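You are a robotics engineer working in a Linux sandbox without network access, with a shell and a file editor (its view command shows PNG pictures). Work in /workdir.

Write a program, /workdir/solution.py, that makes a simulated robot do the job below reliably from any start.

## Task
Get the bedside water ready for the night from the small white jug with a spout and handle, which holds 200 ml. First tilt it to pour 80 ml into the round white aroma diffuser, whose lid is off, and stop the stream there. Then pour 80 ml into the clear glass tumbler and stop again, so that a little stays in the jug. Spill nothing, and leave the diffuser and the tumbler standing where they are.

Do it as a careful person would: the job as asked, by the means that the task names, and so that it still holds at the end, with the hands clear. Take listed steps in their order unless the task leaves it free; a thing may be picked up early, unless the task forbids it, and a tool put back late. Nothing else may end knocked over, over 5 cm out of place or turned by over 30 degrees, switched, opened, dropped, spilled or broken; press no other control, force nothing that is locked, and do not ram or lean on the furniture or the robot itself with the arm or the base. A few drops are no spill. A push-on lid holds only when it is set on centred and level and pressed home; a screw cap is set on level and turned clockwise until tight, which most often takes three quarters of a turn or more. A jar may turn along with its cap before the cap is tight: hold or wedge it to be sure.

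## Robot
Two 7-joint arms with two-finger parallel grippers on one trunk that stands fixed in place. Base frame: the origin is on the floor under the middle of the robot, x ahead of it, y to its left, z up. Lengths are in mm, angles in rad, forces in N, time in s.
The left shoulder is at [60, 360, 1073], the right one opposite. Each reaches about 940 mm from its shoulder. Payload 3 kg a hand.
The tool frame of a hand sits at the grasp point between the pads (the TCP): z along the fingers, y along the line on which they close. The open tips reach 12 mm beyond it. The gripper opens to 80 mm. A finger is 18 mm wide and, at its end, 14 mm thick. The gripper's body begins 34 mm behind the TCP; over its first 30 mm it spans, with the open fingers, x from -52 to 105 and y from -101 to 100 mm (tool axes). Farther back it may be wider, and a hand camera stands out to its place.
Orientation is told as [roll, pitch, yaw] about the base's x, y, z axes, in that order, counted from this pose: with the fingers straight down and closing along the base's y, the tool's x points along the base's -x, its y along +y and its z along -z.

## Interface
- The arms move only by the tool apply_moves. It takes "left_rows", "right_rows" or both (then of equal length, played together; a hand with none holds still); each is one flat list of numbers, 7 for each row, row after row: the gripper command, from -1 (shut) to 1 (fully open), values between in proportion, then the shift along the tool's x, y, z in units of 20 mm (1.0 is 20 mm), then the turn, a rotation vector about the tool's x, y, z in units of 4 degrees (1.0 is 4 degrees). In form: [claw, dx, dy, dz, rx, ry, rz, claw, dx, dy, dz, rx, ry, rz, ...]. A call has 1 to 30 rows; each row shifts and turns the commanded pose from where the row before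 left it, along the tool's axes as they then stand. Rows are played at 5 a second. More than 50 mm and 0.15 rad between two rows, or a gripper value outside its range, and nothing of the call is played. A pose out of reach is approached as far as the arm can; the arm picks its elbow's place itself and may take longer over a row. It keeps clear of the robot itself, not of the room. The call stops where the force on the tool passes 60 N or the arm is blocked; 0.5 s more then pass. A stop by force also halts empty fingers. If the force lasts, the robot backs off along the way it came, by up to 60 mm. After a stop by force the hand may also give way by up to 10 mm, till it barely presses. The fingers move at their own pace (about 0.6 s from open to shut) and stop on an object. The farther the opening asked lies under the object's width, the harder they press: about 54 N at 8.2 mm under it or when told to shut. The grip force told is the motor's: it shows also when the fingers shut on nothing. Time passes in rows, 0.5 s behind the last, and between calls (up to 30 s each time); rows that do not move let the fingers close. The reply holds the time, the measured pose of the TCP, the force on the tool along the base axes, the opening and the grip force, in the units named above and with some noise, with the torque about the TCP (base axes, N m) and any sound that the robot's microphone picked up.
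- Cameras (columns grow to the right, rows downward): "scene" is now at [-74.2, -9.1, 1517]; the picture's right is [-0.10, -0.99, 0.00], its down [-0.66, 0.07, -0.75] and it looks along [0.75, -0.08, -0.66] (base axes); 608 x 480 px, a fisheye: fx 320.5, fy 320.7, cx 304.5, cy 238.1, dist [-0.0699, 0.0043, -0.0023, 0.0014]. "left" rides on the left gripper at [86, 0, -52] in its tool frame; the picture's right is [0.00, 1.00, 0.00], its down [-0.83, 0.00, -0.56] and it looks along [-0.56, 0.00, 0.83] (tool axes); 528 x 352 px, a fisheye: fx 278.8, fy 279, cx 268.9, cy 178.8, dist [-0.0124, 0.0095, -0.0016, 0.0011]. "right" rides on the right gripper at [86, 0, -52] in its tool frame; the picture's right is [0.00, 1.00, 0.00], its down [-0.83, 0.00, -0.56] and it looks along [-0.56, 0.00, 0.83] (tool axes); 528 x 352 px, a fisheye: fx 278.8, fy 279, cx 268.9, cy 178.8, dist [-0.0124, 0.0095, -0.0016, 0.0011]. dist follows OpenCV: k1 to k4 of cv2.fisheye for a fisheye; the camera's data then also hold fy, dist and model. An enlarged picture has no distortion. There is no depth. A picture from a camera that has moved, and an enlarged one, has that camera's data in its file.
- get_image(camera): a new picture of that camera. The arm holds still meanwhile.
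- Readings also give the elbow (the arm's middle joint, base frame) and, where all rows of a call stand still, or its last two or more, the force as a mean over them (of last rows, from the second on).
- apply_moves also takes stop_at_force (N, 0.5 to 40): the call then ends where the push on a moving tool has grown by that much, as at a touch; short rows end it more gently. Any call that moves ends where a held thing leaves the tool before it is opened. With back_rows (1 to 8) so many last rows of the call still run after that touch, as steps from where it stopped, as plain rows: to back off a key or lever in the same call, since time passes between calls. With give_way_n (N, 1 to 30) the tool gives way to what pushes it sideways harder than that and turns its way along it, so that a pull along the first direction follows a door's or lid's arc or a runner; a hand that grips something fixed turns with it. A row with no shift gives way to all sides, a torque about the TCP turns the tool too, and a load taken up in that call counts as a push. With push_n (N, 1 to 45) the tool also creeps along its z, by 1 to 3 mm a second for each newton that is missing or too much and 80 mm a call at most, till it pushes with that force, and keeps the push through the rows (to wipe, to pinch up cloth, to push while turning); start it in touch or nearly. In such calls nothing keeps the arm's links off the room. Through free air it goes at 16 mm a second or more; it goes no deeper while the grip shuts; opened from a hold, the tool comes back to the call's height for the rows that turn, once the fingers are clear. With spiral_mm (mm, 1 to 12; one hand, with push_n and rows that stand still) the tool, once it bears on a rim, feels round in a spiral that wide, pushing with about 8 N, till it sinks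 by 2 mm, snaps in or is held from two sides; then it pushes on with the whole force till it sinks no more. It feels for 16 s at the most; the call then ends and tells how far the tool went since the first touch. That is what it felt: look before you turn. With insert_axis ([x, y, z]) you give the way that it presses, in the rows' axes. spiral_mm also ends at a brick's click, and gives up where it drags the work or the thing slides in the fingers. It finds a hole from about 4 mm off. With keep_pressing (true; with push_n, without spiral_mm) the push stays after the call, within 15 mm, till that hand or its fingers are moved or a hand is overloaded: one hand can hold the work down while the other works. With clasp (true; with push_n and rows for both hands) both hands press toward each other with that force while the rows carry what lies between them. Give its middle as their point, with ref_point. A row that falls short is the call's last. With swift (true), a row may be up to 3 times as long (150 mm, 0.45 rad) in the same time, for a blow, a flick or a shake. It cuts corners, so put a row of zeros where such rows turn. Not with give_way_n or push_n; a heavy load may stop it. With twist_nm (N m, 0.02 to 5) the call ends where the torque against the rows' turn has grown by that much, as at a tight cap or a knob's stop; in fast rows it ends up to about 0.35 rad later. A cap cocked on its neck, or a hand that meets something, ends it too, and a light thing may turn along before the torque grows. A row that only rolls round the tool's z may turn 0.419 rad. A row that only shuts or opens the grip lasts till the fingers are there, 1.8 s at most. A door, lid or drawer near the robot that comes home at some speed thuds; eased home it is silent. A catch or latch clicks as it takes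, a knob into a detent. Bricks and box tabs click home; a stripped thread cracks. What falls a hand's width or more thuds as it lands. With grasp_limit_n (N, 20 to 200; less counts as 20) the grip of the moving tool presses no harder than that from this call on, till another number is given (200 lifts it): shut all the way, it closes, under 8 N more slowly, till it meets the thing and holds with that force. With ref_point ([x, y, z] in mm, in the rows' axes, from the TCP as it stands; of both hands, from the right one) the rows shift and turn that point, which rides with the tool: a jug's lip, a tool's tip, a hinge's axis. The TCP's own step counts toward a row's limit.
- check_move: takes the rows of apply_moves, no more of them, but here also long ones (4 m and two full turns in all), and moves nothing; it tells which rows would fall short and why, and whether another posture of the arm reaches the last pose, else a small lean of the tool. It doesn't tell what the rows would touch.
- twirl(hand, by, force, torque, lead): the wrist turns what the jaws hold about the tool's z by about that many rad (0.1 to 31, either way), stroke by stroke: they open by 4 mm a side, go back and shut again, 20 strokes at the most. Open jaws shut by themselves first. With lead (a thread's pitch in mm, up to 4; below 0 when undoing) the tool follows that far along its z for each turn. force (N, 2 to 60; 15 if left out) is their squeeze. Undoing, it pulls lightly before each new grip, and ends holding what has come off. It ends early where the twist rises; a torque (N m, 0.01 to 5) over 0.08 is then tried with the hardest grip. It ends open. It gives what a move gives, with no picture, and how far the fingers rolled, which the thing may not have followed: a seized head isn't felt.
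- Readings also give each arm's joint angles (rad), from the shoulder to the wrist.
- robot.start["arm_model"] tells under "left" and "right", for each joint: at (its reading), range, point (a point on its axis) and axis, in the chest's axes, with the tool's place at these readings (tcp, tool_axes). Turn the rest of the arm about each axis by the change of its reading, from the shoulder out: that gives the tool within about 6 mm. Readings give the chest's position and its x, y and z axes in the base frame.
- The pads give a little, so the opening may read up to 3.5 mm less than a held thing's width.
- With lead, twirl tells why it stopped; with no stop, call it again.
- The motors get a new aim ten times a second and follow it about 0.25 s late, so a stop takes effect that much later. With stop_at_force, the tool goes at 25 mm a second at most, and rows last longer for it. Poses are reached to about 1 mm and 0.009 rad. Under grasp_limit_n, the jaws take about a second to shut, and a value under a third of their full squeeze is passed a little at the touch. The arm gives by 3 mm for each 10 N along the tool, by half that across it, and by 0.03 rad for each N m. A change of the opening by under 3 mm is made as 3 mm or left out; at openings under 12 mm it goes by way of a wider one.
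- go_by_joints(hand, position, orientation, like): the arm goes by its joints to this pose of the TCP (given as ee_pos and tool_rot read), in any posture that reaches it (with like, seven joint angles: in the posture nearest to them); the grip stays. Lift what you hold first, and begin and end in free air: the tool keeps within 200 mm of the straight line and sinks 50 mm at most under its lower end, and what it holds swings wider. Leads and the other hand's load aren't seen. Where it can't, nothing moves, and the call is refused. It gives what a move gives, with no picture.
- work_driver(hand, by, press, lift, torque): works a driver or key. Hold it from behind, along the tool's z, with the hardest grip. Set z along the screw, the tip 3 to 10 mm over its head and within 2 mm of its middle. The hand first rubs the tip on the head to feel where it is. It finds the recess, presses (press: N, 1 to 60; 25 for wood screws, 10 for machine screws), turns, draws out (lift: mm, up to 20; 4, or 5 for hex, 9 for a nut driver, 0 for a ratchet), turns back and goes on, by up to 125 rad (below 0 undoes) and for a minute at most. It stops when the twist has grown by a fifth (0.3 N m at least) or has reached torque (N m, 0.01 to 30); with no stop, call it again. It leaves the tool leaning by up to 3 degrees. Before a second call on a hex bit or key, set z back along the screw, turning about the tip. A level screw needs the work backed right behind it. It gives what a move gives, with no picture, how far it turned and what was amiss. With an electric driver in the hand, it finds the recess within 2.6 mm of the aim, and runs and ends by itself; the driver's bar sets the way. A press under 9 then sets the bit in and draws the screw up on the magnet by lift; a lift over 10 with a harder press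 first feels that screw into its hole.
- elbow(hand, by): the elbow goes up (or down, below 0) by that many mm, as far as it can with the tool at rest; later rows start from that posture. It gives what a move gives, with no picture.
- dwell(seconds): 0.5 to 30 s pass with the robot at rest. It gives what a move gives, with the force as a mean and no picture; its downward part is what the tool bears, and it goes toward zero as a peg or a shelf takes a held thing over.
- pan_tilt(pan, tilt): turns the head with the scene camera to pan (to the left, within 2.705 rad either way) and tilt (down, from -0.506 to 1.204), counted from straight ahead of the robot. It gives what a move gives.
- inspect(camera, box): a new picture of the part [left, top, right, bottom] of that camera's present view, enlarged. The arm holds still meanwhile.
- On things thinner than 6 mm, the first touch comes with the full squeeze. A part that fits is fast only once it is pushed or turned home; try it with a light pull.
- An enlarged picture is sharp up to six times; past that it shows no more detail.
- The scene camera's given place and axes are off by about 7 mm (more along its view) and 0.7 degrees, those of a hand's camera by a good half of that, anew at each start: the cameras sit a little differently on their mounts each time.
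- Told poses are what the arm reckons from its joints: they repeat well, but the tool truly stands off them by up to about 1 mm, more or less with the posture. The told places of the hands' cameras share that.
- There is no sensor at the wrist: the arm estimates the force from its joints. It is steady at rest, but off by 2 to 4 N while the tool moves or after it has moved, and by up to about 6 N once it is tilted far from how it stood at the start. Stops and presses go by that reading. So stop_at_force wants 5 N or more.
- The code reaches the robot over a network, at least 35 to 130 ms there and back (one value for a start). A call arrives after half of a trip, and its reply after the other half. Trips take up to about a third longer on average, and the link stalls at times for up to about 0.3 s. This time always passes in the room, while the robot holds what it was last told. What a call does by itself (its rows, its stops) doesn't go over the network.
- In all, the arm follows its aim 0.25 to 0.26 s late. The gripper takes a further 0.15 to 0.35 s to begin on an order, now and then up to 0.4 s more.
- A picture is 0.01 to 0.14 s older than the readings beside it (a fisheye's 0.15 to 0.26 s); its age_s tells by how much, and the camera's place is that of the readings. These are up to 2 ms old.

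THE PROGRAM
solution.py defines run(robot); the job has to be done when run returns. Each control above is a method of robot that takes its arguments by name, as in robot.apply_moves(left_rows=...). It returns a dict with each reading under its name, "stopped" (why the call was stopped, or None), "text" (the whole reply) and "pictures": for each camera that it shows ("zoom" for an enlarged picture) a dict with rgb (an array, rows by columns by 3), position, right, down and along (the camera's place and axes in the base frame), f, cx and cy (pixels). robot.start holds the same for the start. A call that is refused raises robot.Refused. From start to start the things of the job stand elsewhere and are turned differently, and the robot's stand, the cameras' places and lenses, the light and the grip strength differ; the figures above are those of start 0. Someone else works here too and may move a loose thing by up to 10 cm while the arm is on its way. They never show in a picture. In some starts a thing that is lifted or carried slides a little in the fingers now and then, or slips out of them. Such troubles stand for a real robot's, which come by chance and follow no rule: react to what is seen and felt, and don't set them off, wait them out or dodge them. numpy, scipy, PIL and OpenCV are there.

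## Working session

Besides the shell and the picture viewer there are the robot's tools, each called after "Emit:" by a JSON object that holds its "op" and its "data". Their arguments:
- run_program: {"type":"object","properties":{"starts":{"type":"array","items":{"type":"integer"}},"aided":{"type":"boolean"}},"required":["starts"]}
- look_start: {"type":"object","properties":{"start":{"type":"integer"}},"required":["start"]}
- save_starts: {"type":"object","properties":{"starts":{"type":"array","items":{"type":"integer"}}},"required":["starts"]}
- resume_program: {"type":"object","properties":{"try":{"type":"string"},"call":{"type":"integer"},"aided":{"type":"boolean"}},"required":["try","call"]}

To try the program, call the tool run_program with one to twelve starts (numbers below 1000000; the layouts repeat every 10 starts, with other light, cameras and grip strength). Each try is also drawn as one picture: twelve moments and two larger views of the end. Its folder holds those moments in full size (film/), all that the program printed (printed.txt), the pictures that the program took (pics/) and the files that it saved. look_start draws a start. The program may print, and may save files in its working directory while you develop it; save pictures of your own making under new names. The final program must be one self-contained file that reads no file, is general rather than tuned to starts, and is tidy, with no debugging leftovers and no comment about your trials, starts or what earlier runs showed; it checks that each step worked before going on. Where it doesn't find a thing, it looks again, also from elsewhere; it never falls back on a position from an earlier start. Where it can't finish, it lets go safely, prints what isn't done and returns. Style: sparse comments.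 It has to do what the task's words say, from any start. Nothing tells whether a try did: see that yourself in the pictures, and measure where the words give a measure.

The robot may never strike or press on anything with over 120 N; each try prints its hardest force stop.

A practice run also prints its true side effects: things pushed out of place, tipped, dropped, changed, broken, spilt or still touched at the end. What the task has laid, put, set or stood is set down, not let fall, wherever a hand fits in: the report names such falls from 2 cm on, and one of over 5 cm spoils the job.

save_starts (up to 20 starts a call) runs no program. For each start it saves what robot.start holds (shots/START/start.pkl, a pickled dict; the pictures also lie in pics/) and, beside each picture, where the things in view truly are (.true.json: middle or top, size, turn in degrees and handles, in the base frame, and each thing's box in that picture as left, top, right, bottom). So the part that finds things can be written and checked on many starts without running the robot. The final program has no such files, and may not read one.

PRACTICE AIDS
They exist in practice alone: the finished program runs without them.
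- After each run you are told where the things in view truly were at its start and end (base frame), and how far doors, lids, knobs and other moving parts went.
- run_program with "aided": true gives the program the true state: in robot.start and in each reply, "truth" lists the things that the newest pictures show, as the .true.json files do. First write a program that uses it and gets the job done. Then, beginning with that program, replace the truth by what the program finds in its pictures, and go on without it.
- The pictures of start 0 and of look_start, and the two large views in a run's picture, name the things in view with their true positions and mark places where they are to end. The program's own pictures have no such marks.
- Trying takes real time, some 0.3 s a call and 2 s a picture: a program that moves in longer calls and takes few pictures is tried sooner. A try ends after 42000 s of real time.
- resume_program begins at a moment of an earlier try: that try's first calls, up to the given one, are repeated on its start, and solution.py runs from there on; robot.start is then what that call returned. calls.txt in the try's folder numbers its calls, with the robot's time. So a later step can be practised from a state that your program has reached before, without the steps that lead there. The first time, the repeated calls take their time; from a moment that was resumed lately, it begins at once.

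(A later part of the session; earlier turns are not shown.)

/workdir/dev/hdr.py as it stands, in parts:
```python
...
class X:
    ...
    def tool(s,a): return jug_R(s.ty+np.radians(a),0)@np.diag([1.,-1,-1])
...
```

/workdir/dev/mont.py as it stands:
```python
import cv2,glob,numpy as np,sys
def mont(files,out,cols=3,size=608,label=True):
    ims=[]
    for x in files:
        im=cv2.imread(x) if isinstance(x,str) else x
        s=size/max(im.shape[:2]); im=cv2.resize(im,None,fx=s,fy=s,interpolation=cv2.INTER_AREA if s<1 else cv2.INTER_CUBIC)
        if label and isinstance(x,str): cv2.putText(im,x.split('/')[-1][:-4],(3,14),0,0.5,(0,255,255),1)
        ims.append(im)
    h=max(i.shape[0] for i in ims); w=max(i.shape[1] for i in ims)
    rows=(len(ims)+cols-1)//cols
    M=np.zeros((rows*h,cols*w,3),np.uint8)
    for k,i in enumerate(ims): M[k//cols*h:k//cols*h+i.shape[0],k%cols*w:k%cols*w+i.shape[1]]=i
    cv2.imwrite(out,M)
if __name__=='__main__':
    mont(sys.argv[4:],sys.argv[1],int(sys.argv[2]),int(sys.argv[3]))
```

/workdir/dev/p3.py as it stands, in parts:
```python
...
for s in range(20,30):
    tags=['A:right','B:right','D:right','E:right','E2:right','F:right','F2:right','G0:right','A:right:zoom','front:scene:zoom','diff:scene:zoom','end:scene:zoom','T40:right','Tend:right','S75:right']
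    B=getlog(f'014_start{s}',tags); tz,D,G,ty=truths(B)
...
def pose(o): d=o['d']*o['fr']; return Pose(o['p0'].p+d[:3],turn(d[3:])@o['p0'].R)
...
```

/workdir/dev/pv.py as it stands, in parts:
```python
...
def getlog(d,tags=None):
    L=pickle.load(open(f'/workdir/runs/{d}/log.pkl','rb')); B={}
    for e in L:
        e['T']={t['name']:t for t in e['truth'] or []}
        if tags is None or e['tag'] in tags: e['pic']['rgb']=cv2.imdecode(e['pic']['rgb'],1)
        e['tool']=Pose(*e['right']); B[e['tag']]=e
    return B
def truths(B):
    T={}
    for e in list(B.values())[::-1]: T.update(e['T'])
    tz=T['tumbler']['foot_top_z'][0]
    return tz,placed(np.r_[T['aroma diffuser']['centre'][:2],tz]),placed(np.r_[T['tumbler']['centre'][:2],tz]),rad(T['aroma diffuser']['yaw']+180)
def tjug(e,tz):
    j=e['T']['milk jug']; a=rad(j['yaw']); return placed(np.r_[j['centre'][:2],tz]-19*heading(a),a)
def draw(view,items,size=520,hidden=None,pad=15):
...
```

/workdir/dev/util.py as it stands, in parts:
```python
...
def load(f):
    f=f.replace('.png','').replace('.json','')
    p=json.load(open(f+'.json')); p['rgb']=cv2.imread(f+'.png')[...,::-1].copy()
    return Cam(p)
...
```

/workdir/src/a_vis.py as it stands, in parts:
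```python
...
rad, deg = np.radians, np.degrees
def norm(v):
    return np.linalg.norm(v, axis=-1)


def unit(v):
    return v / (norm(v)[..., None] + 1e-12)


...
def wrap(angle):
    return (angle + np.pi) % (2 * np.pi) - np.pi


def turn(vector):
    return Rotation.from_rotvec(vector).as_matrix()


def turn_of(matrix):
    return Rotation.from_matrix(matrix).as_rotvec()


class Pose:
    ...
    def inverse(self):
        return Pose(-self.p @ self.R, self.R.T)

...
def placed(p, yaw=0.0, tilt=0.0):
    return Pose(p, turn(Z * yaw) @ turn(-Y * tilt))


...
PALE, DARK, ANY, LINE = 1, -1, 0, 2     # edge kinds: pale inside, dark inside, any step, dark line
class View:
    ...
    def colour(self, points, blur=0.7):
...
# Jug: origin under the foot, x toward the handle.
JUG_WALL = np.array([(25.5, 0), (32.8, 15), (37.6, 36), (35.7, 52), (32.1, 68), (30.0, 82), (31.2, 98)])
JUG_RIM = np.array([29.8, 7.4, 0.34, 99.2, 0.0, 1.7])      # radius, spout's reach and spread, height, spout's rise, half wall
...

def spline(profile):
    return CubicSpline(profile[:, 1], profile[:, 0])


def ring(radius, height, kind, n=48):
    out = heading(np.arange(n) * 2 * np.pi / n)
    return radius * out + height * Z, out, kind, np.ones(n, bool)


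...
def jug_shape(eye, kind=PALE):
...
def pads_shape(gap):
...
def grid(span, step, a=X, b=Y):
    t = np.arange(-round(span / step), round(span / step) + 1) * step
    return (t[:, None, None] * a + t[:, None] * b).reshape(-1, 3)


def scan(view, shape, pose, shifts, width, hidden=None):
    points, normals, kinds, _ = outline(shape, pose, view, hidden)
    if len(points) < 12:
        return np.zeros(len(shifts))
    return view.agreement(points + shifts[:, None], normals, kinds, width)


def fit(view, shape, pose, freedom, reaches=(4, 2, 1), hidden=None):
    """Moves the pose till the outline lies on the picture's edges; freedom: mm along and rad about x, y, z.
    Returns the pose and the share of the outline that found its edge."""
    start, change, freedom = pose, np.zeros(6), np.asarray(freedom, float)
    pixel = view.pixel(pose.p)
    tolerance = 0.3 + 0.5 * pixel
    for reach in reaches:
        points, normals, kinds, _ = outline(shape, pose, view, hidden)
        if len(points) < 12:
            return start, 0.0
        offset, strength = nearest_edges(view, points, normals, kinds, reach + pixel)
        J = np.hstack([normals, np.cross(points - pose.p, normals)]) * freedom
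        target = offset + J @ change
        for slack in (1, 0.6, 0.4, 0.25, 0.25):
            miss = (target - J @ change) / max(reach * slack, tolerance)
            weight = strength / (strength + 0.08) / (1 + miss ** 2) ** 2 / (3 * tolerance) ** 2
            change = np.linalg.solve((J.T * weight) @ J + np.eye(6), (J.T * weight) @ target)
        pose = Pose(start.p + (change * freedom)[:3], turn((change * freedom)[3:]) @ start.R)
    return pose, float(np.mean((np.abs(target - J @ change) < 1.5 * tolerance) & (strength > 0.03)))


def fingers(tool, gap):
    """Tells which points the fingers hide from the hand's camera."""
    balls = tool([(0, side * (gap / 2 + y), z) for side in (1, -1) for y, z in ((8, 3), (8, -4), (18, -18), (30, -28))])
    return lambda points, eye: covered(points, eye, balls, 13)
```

View /workdir/pics/m1.png

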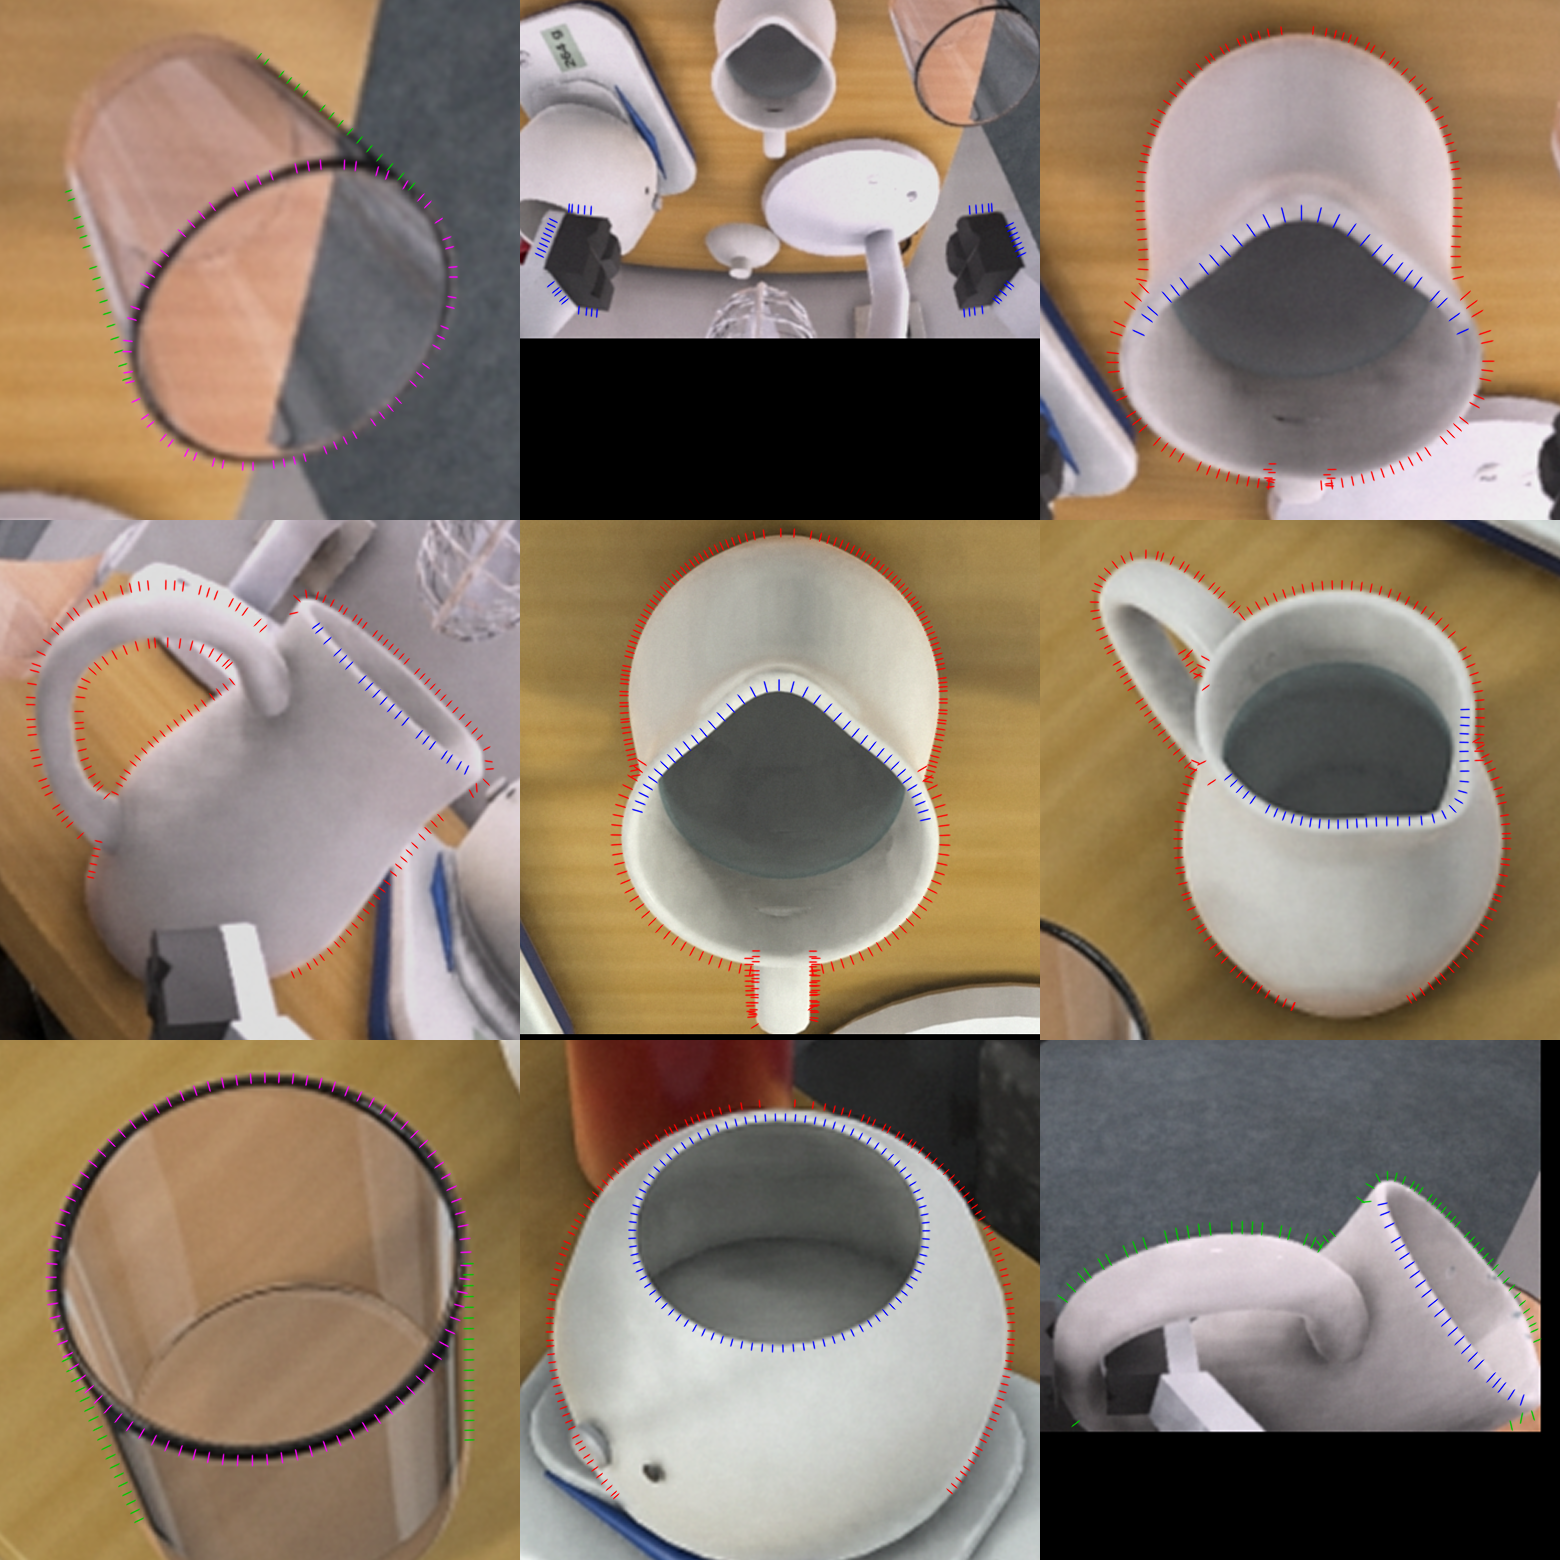

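```bash
cd /workdir/src && python3 - <<'EOF'
s=open('a_vis.py').read()
a=s.index("JUG_WALL = "); b=s.index("def spline")
s=s[:a]+'''JUG_WALL = np.array([(25.5, 0), (31.9, 15), (37.45, 36), (35.75, 52), (31.9, 68), (29.8, 82), (31.3, 98)])
JUG_RIM = np.array([29.7, 7.4, 0.34, 99.7, 0.0, 1.7])      # radius, spout's reach and spread, height, spout's rise, half wall
HANDLE = np.array([(35.8, 86.2), (46.5, 88.7), (57.2, 86.5), (66.2, 80.2), (71.1, 71.2), (71.7, 63.1), (68.8, 54.8),
                   (61.8, 43.8), (52.4, 34.5), (40, 28)])
STRAP = np.array([4.45, 6.6])
GLOBE = np.array([(55.9, 44), (62.9, 70), (60.5, 96), (45.6, 120)])
MOUTH = np.array([38.8, 122.0])
GLASS = np.array([(34.5, 0), (39.5, 90)])
GLASS_RIM = np.array([39.1, 91.6])
PAD = np.array([9.5, 7.85, 9.15, -6.75, 9.45, -6.6])


'''+s[b:]
s+='''

def camera_offset(shots):
    """Where the hand's camera truly sits against its told place, from how it sees the finger pads."""
    sight = unit(np.array([86.0, 0, -52]))
    shifts = (grid(13, 1.3, Y, np.cross(Y, sight)) + np.arange(-14, 15, 2)[:, None, None] * sight).reshape(-1, 3)
    score = sum(scan(view, pads_shape(gap), tool, shifts @ tool.R.T, 1.0) for view, tool, gap in shots)
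    found = [(tool.p - fit(view, pads_shape(gap), tool + tool.R @ shifts[np.argmax(score)], [9, 9, 9, 0, 0, 0],
                           (1.2, 0.8, 0.5))[0].p) @ tool.R for view, tool, gap in shots]
    return np.median(found, 0)
'''
open('a_vis.py','w').write(s)
EOF
cd ../dev && cat > p4.py <<'EOF'
from pv import *
E={}; offs={}
for s in range(20,30):
    B=getlog(f'014_start{s}'); tz,D,G,ty=truths(B)
    sh=lambda t:(View(B[t]['pic']),B[t]['tool'],B[t]['gap'])
    t0=time.time(); off=camera_offset([sh('A:right'),sh('B:right'),sh('D:right')]); offs[s]=off
    print(s,off,round(time.time()-t0,2),*[camera_offset([sh(t+':right')])-off for t in('A','B','D','E','E2')])
    for t,k in [('A:right','jug'),('A:right:zoom','jug'),('D:right','jug'),('E:right','jug'),('E2:right','jug'),('F:right','jug'),('F2:right','jug'),('G0:right','jug'),('B:right','dif'),('E:right','dif'),('E2:right','dif'),('A:right','tum'),('E2:right','tum'),('S75:right','tum'),('G2:right','tum')]:
        e=B[t]; v=View(e['pic'],e['tool'].R@off); p0=dict(dif=D,tum=G).get(k) or tjug(e,tz)
        p,q=fit(v,dict(jug=jug_shape,dif=diffuser_shape,tum=tumbler_shape)[k],p0+[1.5,-1.5,1],[8,8,8,0,0,.1*(k=='jug')],hidden=fingers(e['tool'],e['gap']))
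        E.setdefault((t,k),[]).append(np.r_[p.p-p0.p,deg(wrap(p.yaw-p0.yaw)),q])
for k,a in E.items(): a=np.array(a); print(k,a.mean(0),a.std(0),'max',np.abs(a[:,:4]).max(0),'minq',a[:,4].min().round(2))
pickle.dump(offs,open('offs.pkl','wb'))
EOF
time OMP_NUM_THREADS=1 python3 p4.py
```

```text
20 [ 1.56 -4.09 -3.55] 0.19 [ 0.1  -0.08 -0.25] [-0.34  0.08  0.18] [0. 0. 0.] [-0.41  0.14 -0.76] [-0.15 -0.6  -0.09]
21 [-0.89  1.08 11.53] 0.17 [ 0.04 -0.35  0.32] [-0.21  0.18 -0.39] [-0.02  0.    0.  ] [-0.26  0.13 -0.12] [-0.05 -0.03 -0.1 ]
22 [-3.26 -2.01  9.2 ] 0.17 [ 0.13 -1.04 -0.21] [-0.35  0.1   0.2 ] [0. 0. 0.] [ 0.14 -0.16 -0.52] [-0.63 -0.23 -0.12]
23 [-2.01 -2.65  6.04] 0.16 [0.44 0.15 0.  ] [-0.12 -0.21 -0.18] [-0.01  0.    0.05] [ 0.14 -0.23 -0.1 ] [ 0.01 -0.25 -0.23]
24 [-0.44  2.57 -1.17] 0.17 [0.3 0.  0. ] [-0.19 -0.17 -0.21] [0.   0.35 0.07] [ 0.18 -0.11 -0.21] [ 0.39  0.08 -0.01]
25 [-0.65 -0.02  1.75] 0.16 [ 0.04 -0.4   0.06] [-0.51  0.06 -0.07] [0. 0. 0.] [-0.28  0.63 -0.34] [-0.09  0.24 -0.39]
26 [ 4.39 -1.43 -2.65] 0.17 [-0.03  0.    0.06] [ 0.11 -0.08  0.  ] [ 0.    0.03 -0.33] [ 0.06 -0.12  0.04] [ 0.41  0.27 -0.15]
27 [2.91 3.04 3.11] 0.15 [0.33 0.   0.1 ] [-0.41  0.3  -0.6 ] [ 0.   -0.11  0.  ] [ 0.16  0.06 -0.04] [ 0.33 -0.04 -0.14]
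28 [ 2.27  2.79 -2.32] 0.18 [-0.01 -0.    0.  ] [-0.05 -0.11 -0.03] [0.08 0.1  0.07] [0.22 0.25 0.31] [ 0.18 -0.03 -0.04]
29 [3.54 0.76 0.45] 0.15 [ 0.01 -0.04  0.28] [-0.2  -0.   -0.07] [0.   0.16 0.  ] [-0.31  0.3   0.11] [0.34 0.12 0.2 ]
('A:right', 'jug') [-0.24 -0.28  0.33 -0.17  0.95] [0.59 1.23 0.61 0.26 0.01] max [1.12 2.11 1.28 0.55] minq 0.94
('A:right:zoom', 'jug') [ 0.09  0.75 -0.24 -0.11  0.93] [0.86 1.15 0.73 0.26 0.02] max [1.36 2.57 1.26 0.51] minq 0.87
('D:right', 'jug') [ 0.34  0.5   0.59 -0.24  0.86] [0.54 1.02 0.61 0.3  0.02] max [1.08 2.37 2.08 0.85] minq 0.82
('E:right', 'jug') [-0.8   0.06 -0.22 -0.1   0.91] [0.88 0.74 1.17 0.3  0.04] max [2.12 1.42 1.99 0.49] minq 0.83
('E2:right', 'jug') [-1.28  0.05 -0.1   0.11  0.95] [0.8  0.6  0.7  0.36 0.01] max [2.59 1.01 1.34 0.77] minq 0.93
('F:right', 'jug') [-1.04  0.61 -0.07  0.07  0.87] [0.58 0.69 0.73 0.42 0.04] max [1.99 1.61 1.45 0.77] minq 0.8
('F2:right', 'jug') [-0.35  0.05 -0.06  0.14  0.9 ] [0.5  0.59 0.59 0.33 0.04] max [1.71 1.01 1.06 0.58] minq 0.82
('G0:right', 'jug') [-0.51  0.11  0.03  0.03  0.89] [0.66 0.47 0.53 0.35 0.05] max [1.79 0.92 0.87 0.58] minq 0.8
('B:right', 'dif') [ 0.24 -0.38  0.43  0.    0.92] [1.03 1.01 1.57 0.   0.02] max [1.83 2.36 3.44 0.  ] minq 0.89
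('E:right', 'dif') [ 1.18 -1.5   0.94  0.    0.25] [0.51 0.34 0.5  0.   0.39] max [1.5  2.31 1.48 0.  ] minq 0.0
('E2:right', 'dif') [ 0.65 -0.49 -1.13  0.    0.91] [0.71 0.84 1.73 0.   0.03] max [1.52 2.27 4.89 0.  ] minq 0.85
('A:right', 'tum') [-0.79 -1.21  1.07  0.    0.83] [0.67 1.37 0.86 0.   0.08] max [1.89 3.93 2.44 0.  ] minq 0.64
('E2:right', 'tum') [-1.14 -0.3   0.43  0.    0.9 ] [1.08 0.72 1.31 0.   0.06] max [3.23 1.27 3.12 0.  ] minq 0.8
('S75:right', 'tum') [-0.88 -0.5   0.48  0.    0.74] [1.36 1.61 1.57 0.   0.07] max [2.67 2.63 2.86 0.  ] minq 0.64
('G2:right', 'tum') [-1.57 -0.97  1.05  0.    0.81] [1.16 0.98 1.14 0.   0.06] max [3.22 2.34 2.7  0.  ] minq 0.73
real	0m9.583s
user	0m9.113s
sys	0m0.396s
```

```bash
cd /workdir/src && python3 - <<'EOF'
s=open('a_vis.py').read()
s=s.replace("def fit(view, shape, pose, freedom, reaches=(4, 2, 1), hidden=None):","def fit(view, shape, pose, freedom, reaches=(4, 2, 1), hidden=None, pivot=np.zeros(3)):")
s=s.replace("np.cross(points - pose.p, normals)]) * freedom","np.cross(points - pose(pivot), normals)]) * freedom")
s=s.replace("""        pose = Pose(start.p + (change * freedom)[:3], turn((change * freedom)[3:]) @ start.R)
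""","""        pose = Pose(start(pivot) + (change * freedom)[:3], turn((change * freedom)[3:]) @ start.R) * Pose(-pivot)
""")
s+='''

def held_jug(eye):
    return jug_shape(eye, ANY)
'''
open('a_vis.py','w').write(s)
EOF
cd ../dev && cat > p5.py <<'EOF'
from pv import *
offs=pickle.load(open('offs.pkl','rb')); TH={}; ims=[]
for s in range(20,30):
    B=getlog(f'014_start{s}'); tz,D,G,ty=truths(B); off=offs[s]; hold=None; out=[]
    for t,e in B.items():
        if not t.endswith(':right'): continue
        T=e['tool']; v=View(e['pic'],T.R@off); hid=fingers(T,e['gap'])
        if t=='G0:right':
            p,q=fit(v,jug_shape,tjug(e,tz),[3,3,1,0,0,.05],hidden=hid); hold=T.inverse()*p; h0=hold
        elif hold is not None and t[:2] not in('S1','S2'):
            t0=time.time(); p,q=fit(v,held_jug,T*hold,[3,3,3,.1,.1,.1],(8,5,3,1.5,.7),hid,np.array([68,0,52.])); hold=T.inverse()*p
            d=h0.inverse()*hold; TH[s,t]=hold
            out.append(f"  {t[:-6]:5s} q {q:.2f} tilt {deg(np.arccos(p.R[2,2])):.1f} true {e['T']['milk jug']['tilt']} dc {p([19,0,50])-e['T']['milk jug']['centre']} rot {deg(turn_of(d.R))} tcp {hold.inverse().p} gap {e['gap']}")
            if q<.75: ims.append(draw(v,[(held_jug,p)],hidden=hid))
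    print(s,round(time.time()-t0,3))
    if s in(20,22,25,27,29): print('\n'.join(out))
pickle.dump(TH,open('holds.pkl','wb'))
if ims: mont(ims[:9],'/workdir/pics/m1.png',3,520)
print(len(ims))
EOF
time OMP_NUM_THREADS=1 python3 p5.py
```

```text
20 0.024
  G1    q 0.92 tilt 1.5 true 1 dc [-0.94  0.97  0.31] rot [-0.26  1.96 -0.05] tcp [66.74  3.12 52.01] gap 9.5
  G2    q 0.93 tilt 1.7 true 2 dc [-1.21  0.81 -0.21] rot [-0.18  1.96 -0.16] tcp [65.97  3.01 52.03] gap 9.5
  P20   q 0.94 tilt 17.5 true 18 dc [-0.91 -0.64 -0.19] rot [-0.18  2.   -0.08] tcp [66.24  2.64 52.38] gap 9.5
  P54   q 0.95 tilt 53.4 true 54 dc [-0.28 -0.2   0.43] rot [0.07 2.09 0.08] tcp [66.19  2.57 52.19] gap 9.5
  P63   q 0.94 tilt 62.1 true 62 dc [-0.42 -0.09  0.7 ] rot [0.1  2.38 0.01] tcp [66.47  2.27 52.21] gap 9.4
  P72   q 0.93 tilt 71.1 true 71 dc [-0.16 -0.59  0.81] rot [ 0.07  2.54 -0.15] tcp [66.29  2.99 51.13] gap 9.4
  P81   q 0.93 tilt 80.0 true 80 dc [ 0.19 -0.32  0.77] rot [ 0.09  2.62 -0.08] tcp [66.38  2.2  52.03] gap 9.4
  P90   q 0.96 tilt 88.7 true 89 dc [ 0.57 -0.83  0.81] rot [ 0.22  2.73 -0.1 ] tcp [66.25  2.16 52.32] gap 9.4
  Pend  q 0.96 tilt 24.0 true 24 dc [-0.75  0.09  0.44] rot [-0.13  2.83 -0.07] tcp [66.28  2.42 51.86] gap 9.4
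  S75   q 0.95 tilt 0.4 true 0 dc [-0.4  -0.13  0.23] rot [-0.17  2.64  0.04] tcp [66.67  2.64 51.85] gap 9.4
  S5    q 0.95 tilt 0.3 true 0 dc [-1.37  0.04  0.25] rot [-0.12  2.69  0.08] tcp [66.47  2.99 52.25] gap 9.4
  S0    q 0.94 tilt 0.6 true 0 dc [-0.25  0.58  0.2 ] rot [-0.01  2.89 -0.01] tcp [66.64  3.08 52.16] gap 9.4
21 0.024
22 0.025
  G1    q 0.91 tilt 0.4 true 0 dc [-0.9   0.34 -0.37] rot [0.18 0.83 0.13] tcp [66.85  2.09 52.53] gap 9.8
  G2    q 0.98 tilt 1.4 true 1 dc [-1.49  0.42  0.43] rot [ 0.29  0.97 -0.06] tcp [66.63  2.18 52.65] gap 9.8
  P20   q 0.92 tilt 19.1 true 19 dc [-1.24  0.4  -0.13] rot [ 0.15  0.94 -0.15] tcp [66.61  2.11 52.52] gap 9.8
  P54   q 0.97 tilt 52.8 true 53 dc [-1.32  0.17 -0.16] rot [0.29 1.97 0.02] tcp [66.37  2.51 52.34] gap 9.4
  P57   q 0.99 tilt 56.1 true 56 dc [-0.78  0.97  0.62] rot [ 0.29  2.3  -0.15] tcp [66.72  2.26 52.44] gap 9.4
  P59   q 0.98 tilt 57.6 true 58 dc [-0.44  0.17 -0.09] rot [ 0.18  2.27 -0.08] tcp [66.88  2.09 52.74] gap 9.4
  P61   q 0.98 tilt 59.7 true 60 dc [-0.99 -0.02 -0.01] rot [ 0.24  2.43 -0.24] tcp [66.98  2.27 52.74] gap 9.4
  Pend  q 0.98 tilt 23.7 true 24 dc [-1.45  0.85 -0.33] rot [ 0.27  2.43 -0.23] tcp [66.82  2.55 52.39] gap 9.4
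  T40   q 0.94 tilt 39.5 true 40 dc [-0.77  0.62  0.01] rot [ 0.18  2.38 -0.2 ] tcp [66.9   2.16 52.97] gap 9.4
  T72   q 0.92 tilt 71.2 true 72 dc [-1.21  0.33  0.4 ] rot [ 0.23  2.7  -0.22] tcp [66.77  2.44 52.69] gap 9.4
  T80   q 0.92 tilt 79.4 true 80 dc [-1.36  0.26  0.26] rot [ 0.04  2.63 -0.2 ] tcp [66.59  2.36 52.44] gap 9.4
  Tend  q 0.98 tilt 25.0 true 25 dc [-1.21  0.28  0.16] rot [ 0.2   2.59 -0.14] tcp [66.89  2.17 52.28] gap 9.4
  S75   q 0.98 tilt 0.7 true 0 dc [-0.97  1.07  0.58] rot [ 0.23  2.77 -0.22] tcp [66.58  2.17 52.46] gap 9.4
  S5    q 0.91 tilt 0.6 true 0 dc [-1.3   0.54 -0.35] rot [ 0.38  2.75 -0.  ] tcp [66.72  2.68 52.17] gap 9.4
  S0    q 0.93 tilt 0.8 true 1 dc [-0.91  0.3  -0.24] rot [ 0.12  2.75 -0.1 ] tcp [66.91  2.29 52.21] gap 9.4
23 0.024
24 0.025
25 0.025
  G1    q 0.87 tilt 0.2 true 0 dc [-1.05  0.7   0.13] rot [-0.21  0.7   0.19] tcp [66.11  3.65 51.6 ] gap 9.6
  G2    q 0.89 tilt 6.6 true 7 dc [ 1.95  1.41 -0.85] rot [ 0.82 -6.34  1.73] tcp [65.05  5.52 46.98] gap 8.5
  P20   q 0.91 tilt 26.8 true 27 dc [ 0.53  1.19 -0.24] rot [ 0.72 -6.84  1.69] tcp [64.01  5.05 46.07] gap 8.5
  P54   q 0.96 tilt 53.7 true 54 dc [-0.22  0.36 -0.66] rot [ 0.72 -6.87  1.82] tcp [64.01  4.05 46.4 ] gap 8.5
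  P57   q 0.90 tilt 57.1 true 57 dc [-0.07 -0.05  0.01] rot [ 0.76 -6.83  1.71] tcp [62.98  4.02 46.16] gap 8.5
  P59   q 0.99 tilt 58.4 true 58 dc [-0.86  0.11  0.48] rot [ 0.67 -6.91  2.09] tcp [63.07  3.94 46.09] gap 8.5
  P61   q 0.97 tilt 61.2 true 61 dc [-0.9  -0.36  1.  ] rot [ 0.62 -6.93  1.85] tcp [62.5   3.41 45.55] gap 8.5
  Pend  q 0.91 tilt 25.4 true 25 dc [-1.23 -0.56  0.52] rot [ 0.64 -7.07  2.18] tcp [62.42  3.09 45.65] gap 8.5
  T40   q 0.99 tilt 38.6 true 38 dc [-0.42 -0.53  0.16] rot [ 3.32 -5.95  3.13] tcp [63.63  2.58 46.87] gap 8.2
  T72   q 0.94 tilt 72.5 true 72 dc [ 0.24 -0.21  0.9 ] rot [ 3.26 -5.78  2.91] tcp [63.29  2.76 46.8 ] gap 8.2
  T80   q 0.94 tilt 79.9 true 80 dc [ 0.47 -1.03  1.06] rot [ 3.1  -5.79  2.86] tcp [63.34  2.63 47.03] gap 8.1
  Tend  q 0.99 tilt 25.4 true 25 dc [-0.77 -0.73  0.3 ] rot [ 1.49 -5.37  2.41] tcp [63.66  2.68 47.13] gap 8.1
  S75   q 0.95 tilt 1.6 true 2 dc [-1.02  0.05  0.13] rot [ 1.49 -5.25  2.31] tcp [63.59  2.66 47.05] gap 8.1
  S5    q 0.90 tilt 1.8 true 2 dc [-1.57  0.42 -0.02] rot [ 1.52 -5.24  2.29] tcp [63.77  2.61 46.8 ] gap 8.1
  S0    q 0.86 tilt 1.4 true 1 dc [-0.61 -0.37 -0.32] rot [ 1.46 -5.23  2.24] tcp [63.42  2.78 47.17] gap 8.1
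26 0.023
27 0.026
  G1    q 0.88 tilt 1.4 true 1 dc [-0.13  0.07  0.48] rot [ 0.12  1.77 -0.2 ] tcp [67.04  3.   52.56] gap 9.5
  G2    q 0.97 tilt 1.9 true 2 dc [-0.57 -0.34  0.32] rot [ 0.15  1.73 -0.33] tcp [66.98  3.06 52.5 ] gap 9.5
  P20   q 0.98 tilt 17.6 true 18 dc [ 0.39 -0.65  0.7 ] rot [ 0.17  1.82 -0.34] tcp [66.81  2.73 52.45] gap 9.5
  P54   q 0.97 tilt 57.3 true 58 dc [ 0.11  1.24 -0.34] rot [ 1.34 -1.84  0.09] tcp [66.55  3.57 50.01] gap 8.8
  P57   q 0.96 tilt 60.7 true 61 dc [-0.4   0.42 -0.49] rot [ 1.16 -2.06  0.36] tcp [65.77  3.52 49.83] gap 8.7
  P59   q 0.96 tilt 62.2 true 63 dc [0.05 0.25 0.69] rot [ 1.27 -2.17  0.61] tcp [65.7   3.13 49.6 ] gap 8.7
  P61   q 0.96 tilt 64.9 true 65 dc [-0.08  0.48  0.59] rot [ 1.47 -2.05  0.61] tcp [65.44  2.97 49.46] gap 8.7
  Pend  q 0.95 tilt 28.5 true 29 dc [0.43 0.09 0.16] rot [ 1.28 -2.19  0.64] tcp [65.26  2.76 49.36] gap 8.7
  T40   q 0.94 tilt 39.5 true 40 dc [ 0.17  0.44 -0.09] rot [ 1.15 -2.15  0.62] tcp [65.65  2.52 49.2 ] gap 8.7
  T72   q 0.92 tilt 71.4 true 72 dc [-0.23  0.15 -0.02] rot [ 1.18 -2.09  0.79] tcp [65.31  2.94 49.63] gap 8.7
  T80   q 0.91 tilt 79.2 true 80 dc [-0.35 -0.01  0.73] rot [ 1.44 -2.19  0.42] tcp [65.42  2.7  49.52] gap 8.7
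  Tend  q 0.97 tilt 27.8 true 28 dc [ 0.54  0.17 -0.28] rot [ 3.37 -4.88  2.97] tcp [65.07  2.9  48.12] gap 8.2
  S75   q 0.98 tilt 4.4 true 4 dc [ 0.04 -0.29  0.33] rot [ 3.88 -5.02  3.04] tcp [64.74  1.96 47.31] gap 8.2
  S5    q 0.89 tilt 4.2 true 4 dc [ 0.06 -0.22  0.47] rot [ 3.93 -5.11  3.21] tcp [64.59  2.3  47.59] gap 8.2
  S0    q 0.94 tilt 3.8 true 3 dc [ 0.02 -0.27 -0.43] rot [ 3.67 -4.9   2.83] tcp [64.46  2.13 47.52] gap 8.2
28 0.025
29 0.024
  G1    q 0.93 tilt 0.7 true 0 dc [-0.56 -0.14  0.43] rot [ 0.07  0.98 -0.18] tcp [66.35  3.79 51.93] gap 9.2
  G2    q 0.94 tilt 6.6 true 7 dc [ 0.91  1.18 -0.42] rot [ 4.45 -4.94  4.48] tcp [65.39  5.4  48.09] gap 8.4
  P20   q 0.97 tilt 25.0 true 25 dc [-0.69 -0.12 -0.27] rot [ 4.37 -5.49  4.84] tcp [65.32  4.42 46.61] gap 8.4
  P54   q 0.94 tilt 54.0 true 54 dc [-0.37 -0.43  0.7 ] rot [ 4.25 -5.72  5.14] tcp [64.37  4.07 47.5 ] gap 8.4
  P57   q 0.94 tilt 56.8 true 57 dc [-0.12  0.03  0.18] rot [ 4.33 -5.63  5.4 ] tcp [64.1   3.37 47.34] gap 8.4
  P59   q 0.96 tilt 59.0 true 59 dc [-0.49 -0.46  0.31] rot [ 4.23 -5.67  5.41] tcp [63.92  3.11 47.31] gap 8.4
  P61   q 0.98 tilt 60.9 true 61 dc [-0.33 -1.05  1.  ] rot [ 4.21 -5.69  5.54] tcp [63.63  3.21 47.19] gap 8.4
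  Pend  q 0.96 tilt 25.3 true 25 dc [-0.34 -0.02  0.3 ] rot [ 4.46 -5.77  5.29] tcp [64.16  3.22 47.18] gap 8.4
  T40   q 1.00 tilt 40.0 true 40 dc [-0.35 -0.4   0.31] rot [ 4.25 -5.85  5.38] tcp [64.22  2.86 47.62] gap 8.4
  T72   q 1.00 tilt 71.6 true 72 dc [ 0.56 -0.85  1.1 ] rot [ 4.34 -5.69  5.41] tcp [63.93  3.31 46.92] gap 8.4
  T80   q 0.99 tilt 80.0 true 80 dc [ 0.43 -0.92  1.03] rot [ 4.18 -5.82  5.4 ] tcp [63.84  3.07 47.  ] gap 8.4
  Tend  q 0.98 tilt 26.2 true 26 dc [-0.33 -1.05  0.57] rot [ 6.08 -5.76  2.21] tcp [63.66  2.68 47.19] gap 8.1
  S75   q 0.98 tilt 5.8 true 6 dc [-1.21 -0.18  0.02] rot [ 5.97 -5.78  2.13] tcp [64.11  2.77 46.9 ] gap 8.1
  S5    q 0.92 tilt 6.3 true 6 dc [-1.06  0.31  0.53] rot [ 6.04 -5.69  1.96] tcp [64.03  3.01 46.8 ] gap 8.1
  S0    q 0.92 tilt 3.5 true 3 dc [-0.8   0.06 -0.04] rot [ 3.48 -5.09  0.47] tcp [63.71  3.05 47.09] gap 7.9
0
real	0m6.904s
user	0m6.688s
sys	0m0.145s
```

```bash
cd /workdir/src && cat >> a_vis.py <<'EOF'


def rectangle(length, width, kind, n=12):
    t = np.linspace(-0.85, 0.85, n)[:, None]
    half = np.array([length, width, 0]) / 2
    sides = [(out + t * np.cross(Z, out)) * half for out in (X, Y, -X, -Y)]
    return lambda eye: [(p, unit(np.cross(p[1] - p[0], eye - p)), kind, np.ones(n, bool)) for p in sides]


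display_shape = rectangle(38, 25.5, DARK)


def peaks(score, places, count, apart):
    score, found = score.astype(float), []
    for _ in range(count):
        found.append(places[np.argmax(score)])
        score[norm(places - found[-1]) < apart] = -np.inf
    return found


def search(view, shape, poses, span, step, hidden=None):
    """The best of these poses, each shifted about the table by up to span."""
    shifts = grid(span, step)
    score = np.array([scan(view, shape, pose, shifts, 0.8 * step, hidden) for pose in poses])
    i, k = np.unravel_index(np.argmax(score), score.shape)
    return poses[i] + shifts[k], score[i, k]


def find_display(view, diffuser):
    places = diffuser.p + 22 * Z + grid(160, 2)
    white = np.median(view.colour(diffuser(ring(50, 112, ANY)[0])), 0)
    tint = np.log(view.colour(places) / white + 0.05)
    green = np.clip(tint[:, 1] - tint[:, ::2].max(1), -0.03, 0.08) * (tint[:, 1] > -1.0)
    green = cv2.GaussianBlur(green.reshape(161, 161), (0, 0), 5).ravel()
    found = [search(view, display_shape, [placed(p, a) for a in rad(np.arange(0, 180, 7.5))], 9, 1.5)
             for p in peaks(green, places, 4, 30)]
    return fit(view, display_shape, max(found, key=lambda f: f[1])[0], [3, 3, 0, 0, 0, 0.1], (2, 1))


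def display_patch(view, display):
    x, y = np.meshgrid(np.arange(-19, 19.1, 0.25), np.arange(9, -9.1, -0.25))
    return view.colour(display(x[..., None] * X + y[..., None] * Y), 0.5).mean(-1)
EOF
cd ../dev && cat > p6.py <<'EOF'
from pv import *
PT={}
for s in range(20,30):
    B=getlog(f'014_start{s}'); tz,D,G,ty=truths(B)
    v=View(B['diff:scene:zoom']['pic']); p,_=search(v,diffuser_shape,[D],40,2); p,q=fit(v,diffuser_shape,p,[5,5,0,0,0,0]); off=D.p-p.p
    v=View(B['diff:scene:zoom']['pic'],off); t0=time.time(); d,q=find_display(v,D)
    if d.R[:,0]@(d.p-D.p)<0: d=d*placed(0*Z,np.pi)
    print(s,off,(d.p-D.p)@placed(Z,ty).R,round(deg(wrap(d.yaw-ty)),1),q,round(time.time()-t0,2))
    for t,e in B.items():
        if 'scene:zoom' in t and (t[0]=='P' or t[:4] in('diff','end2')): PT[s,t.split(':')[0]]=display_patch(View(e['pic'],off),d)
pickle.dump(PT,open('patches.pkl','wb'))
ims=[]
for (s,t),p in PT.items():
    im=np.clip(p/np.percentile(p,80)*200,0,255).astype(np.uint8); im=cv2.cvtColor(im,cv2.COLOR_GRAY2BGR); cv2.putText(im,f'{s} {t}',(2,10),0,.38,(0,0,200)); ims.append(im[:62,:118])
mont(ims,'/workdir/pics/m1.png',13,118); print(len(ims))
EOF
OMP_NUM_THREADS=1 python3 p6.py
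```

```text
20 [10.68  0.46  0.  ] [-94.85  -3.79  22.  ] -166.8 1.0 0.12
21 [-5.2  3.1  0. ] [-94.05  -4.13  22.  ] -166.2 1.0 0.12
22 [-4.27  4.66  0.  ] [-92.39  -4.93  22.  ] -167.0 1.0 0.14
23 [-9.7  -1.25  0.  ] [-96.29  -2.53  22.  ] -168.1 1.0 0.12
24 [  5.68 -12.65   0.  ] [-93.56  -5.04  22.  ] -165.8 1.0 0.13
25 [-2.27 -3.54  0.  ] [-94.21  -4.33  22.  ] -166.7 1.0 0.12
26 [4.13 5.25 0.  ] [-93.88  -6.39  22.  ] -165.0 1.0 0.13
27 [-15.   -14.26   0.  ] [-93.25  -6.13  22.  ] -165.5 1.0 0.12
28 [1.91 4.06 0.  ] [-93.76  -4.03  22.  ] -165.9 1.0 0.12
29 [ -9.12 -14.26   0.  ] [-92.    -4.18  22.  ] -167.3 1.0 0.13
196
```

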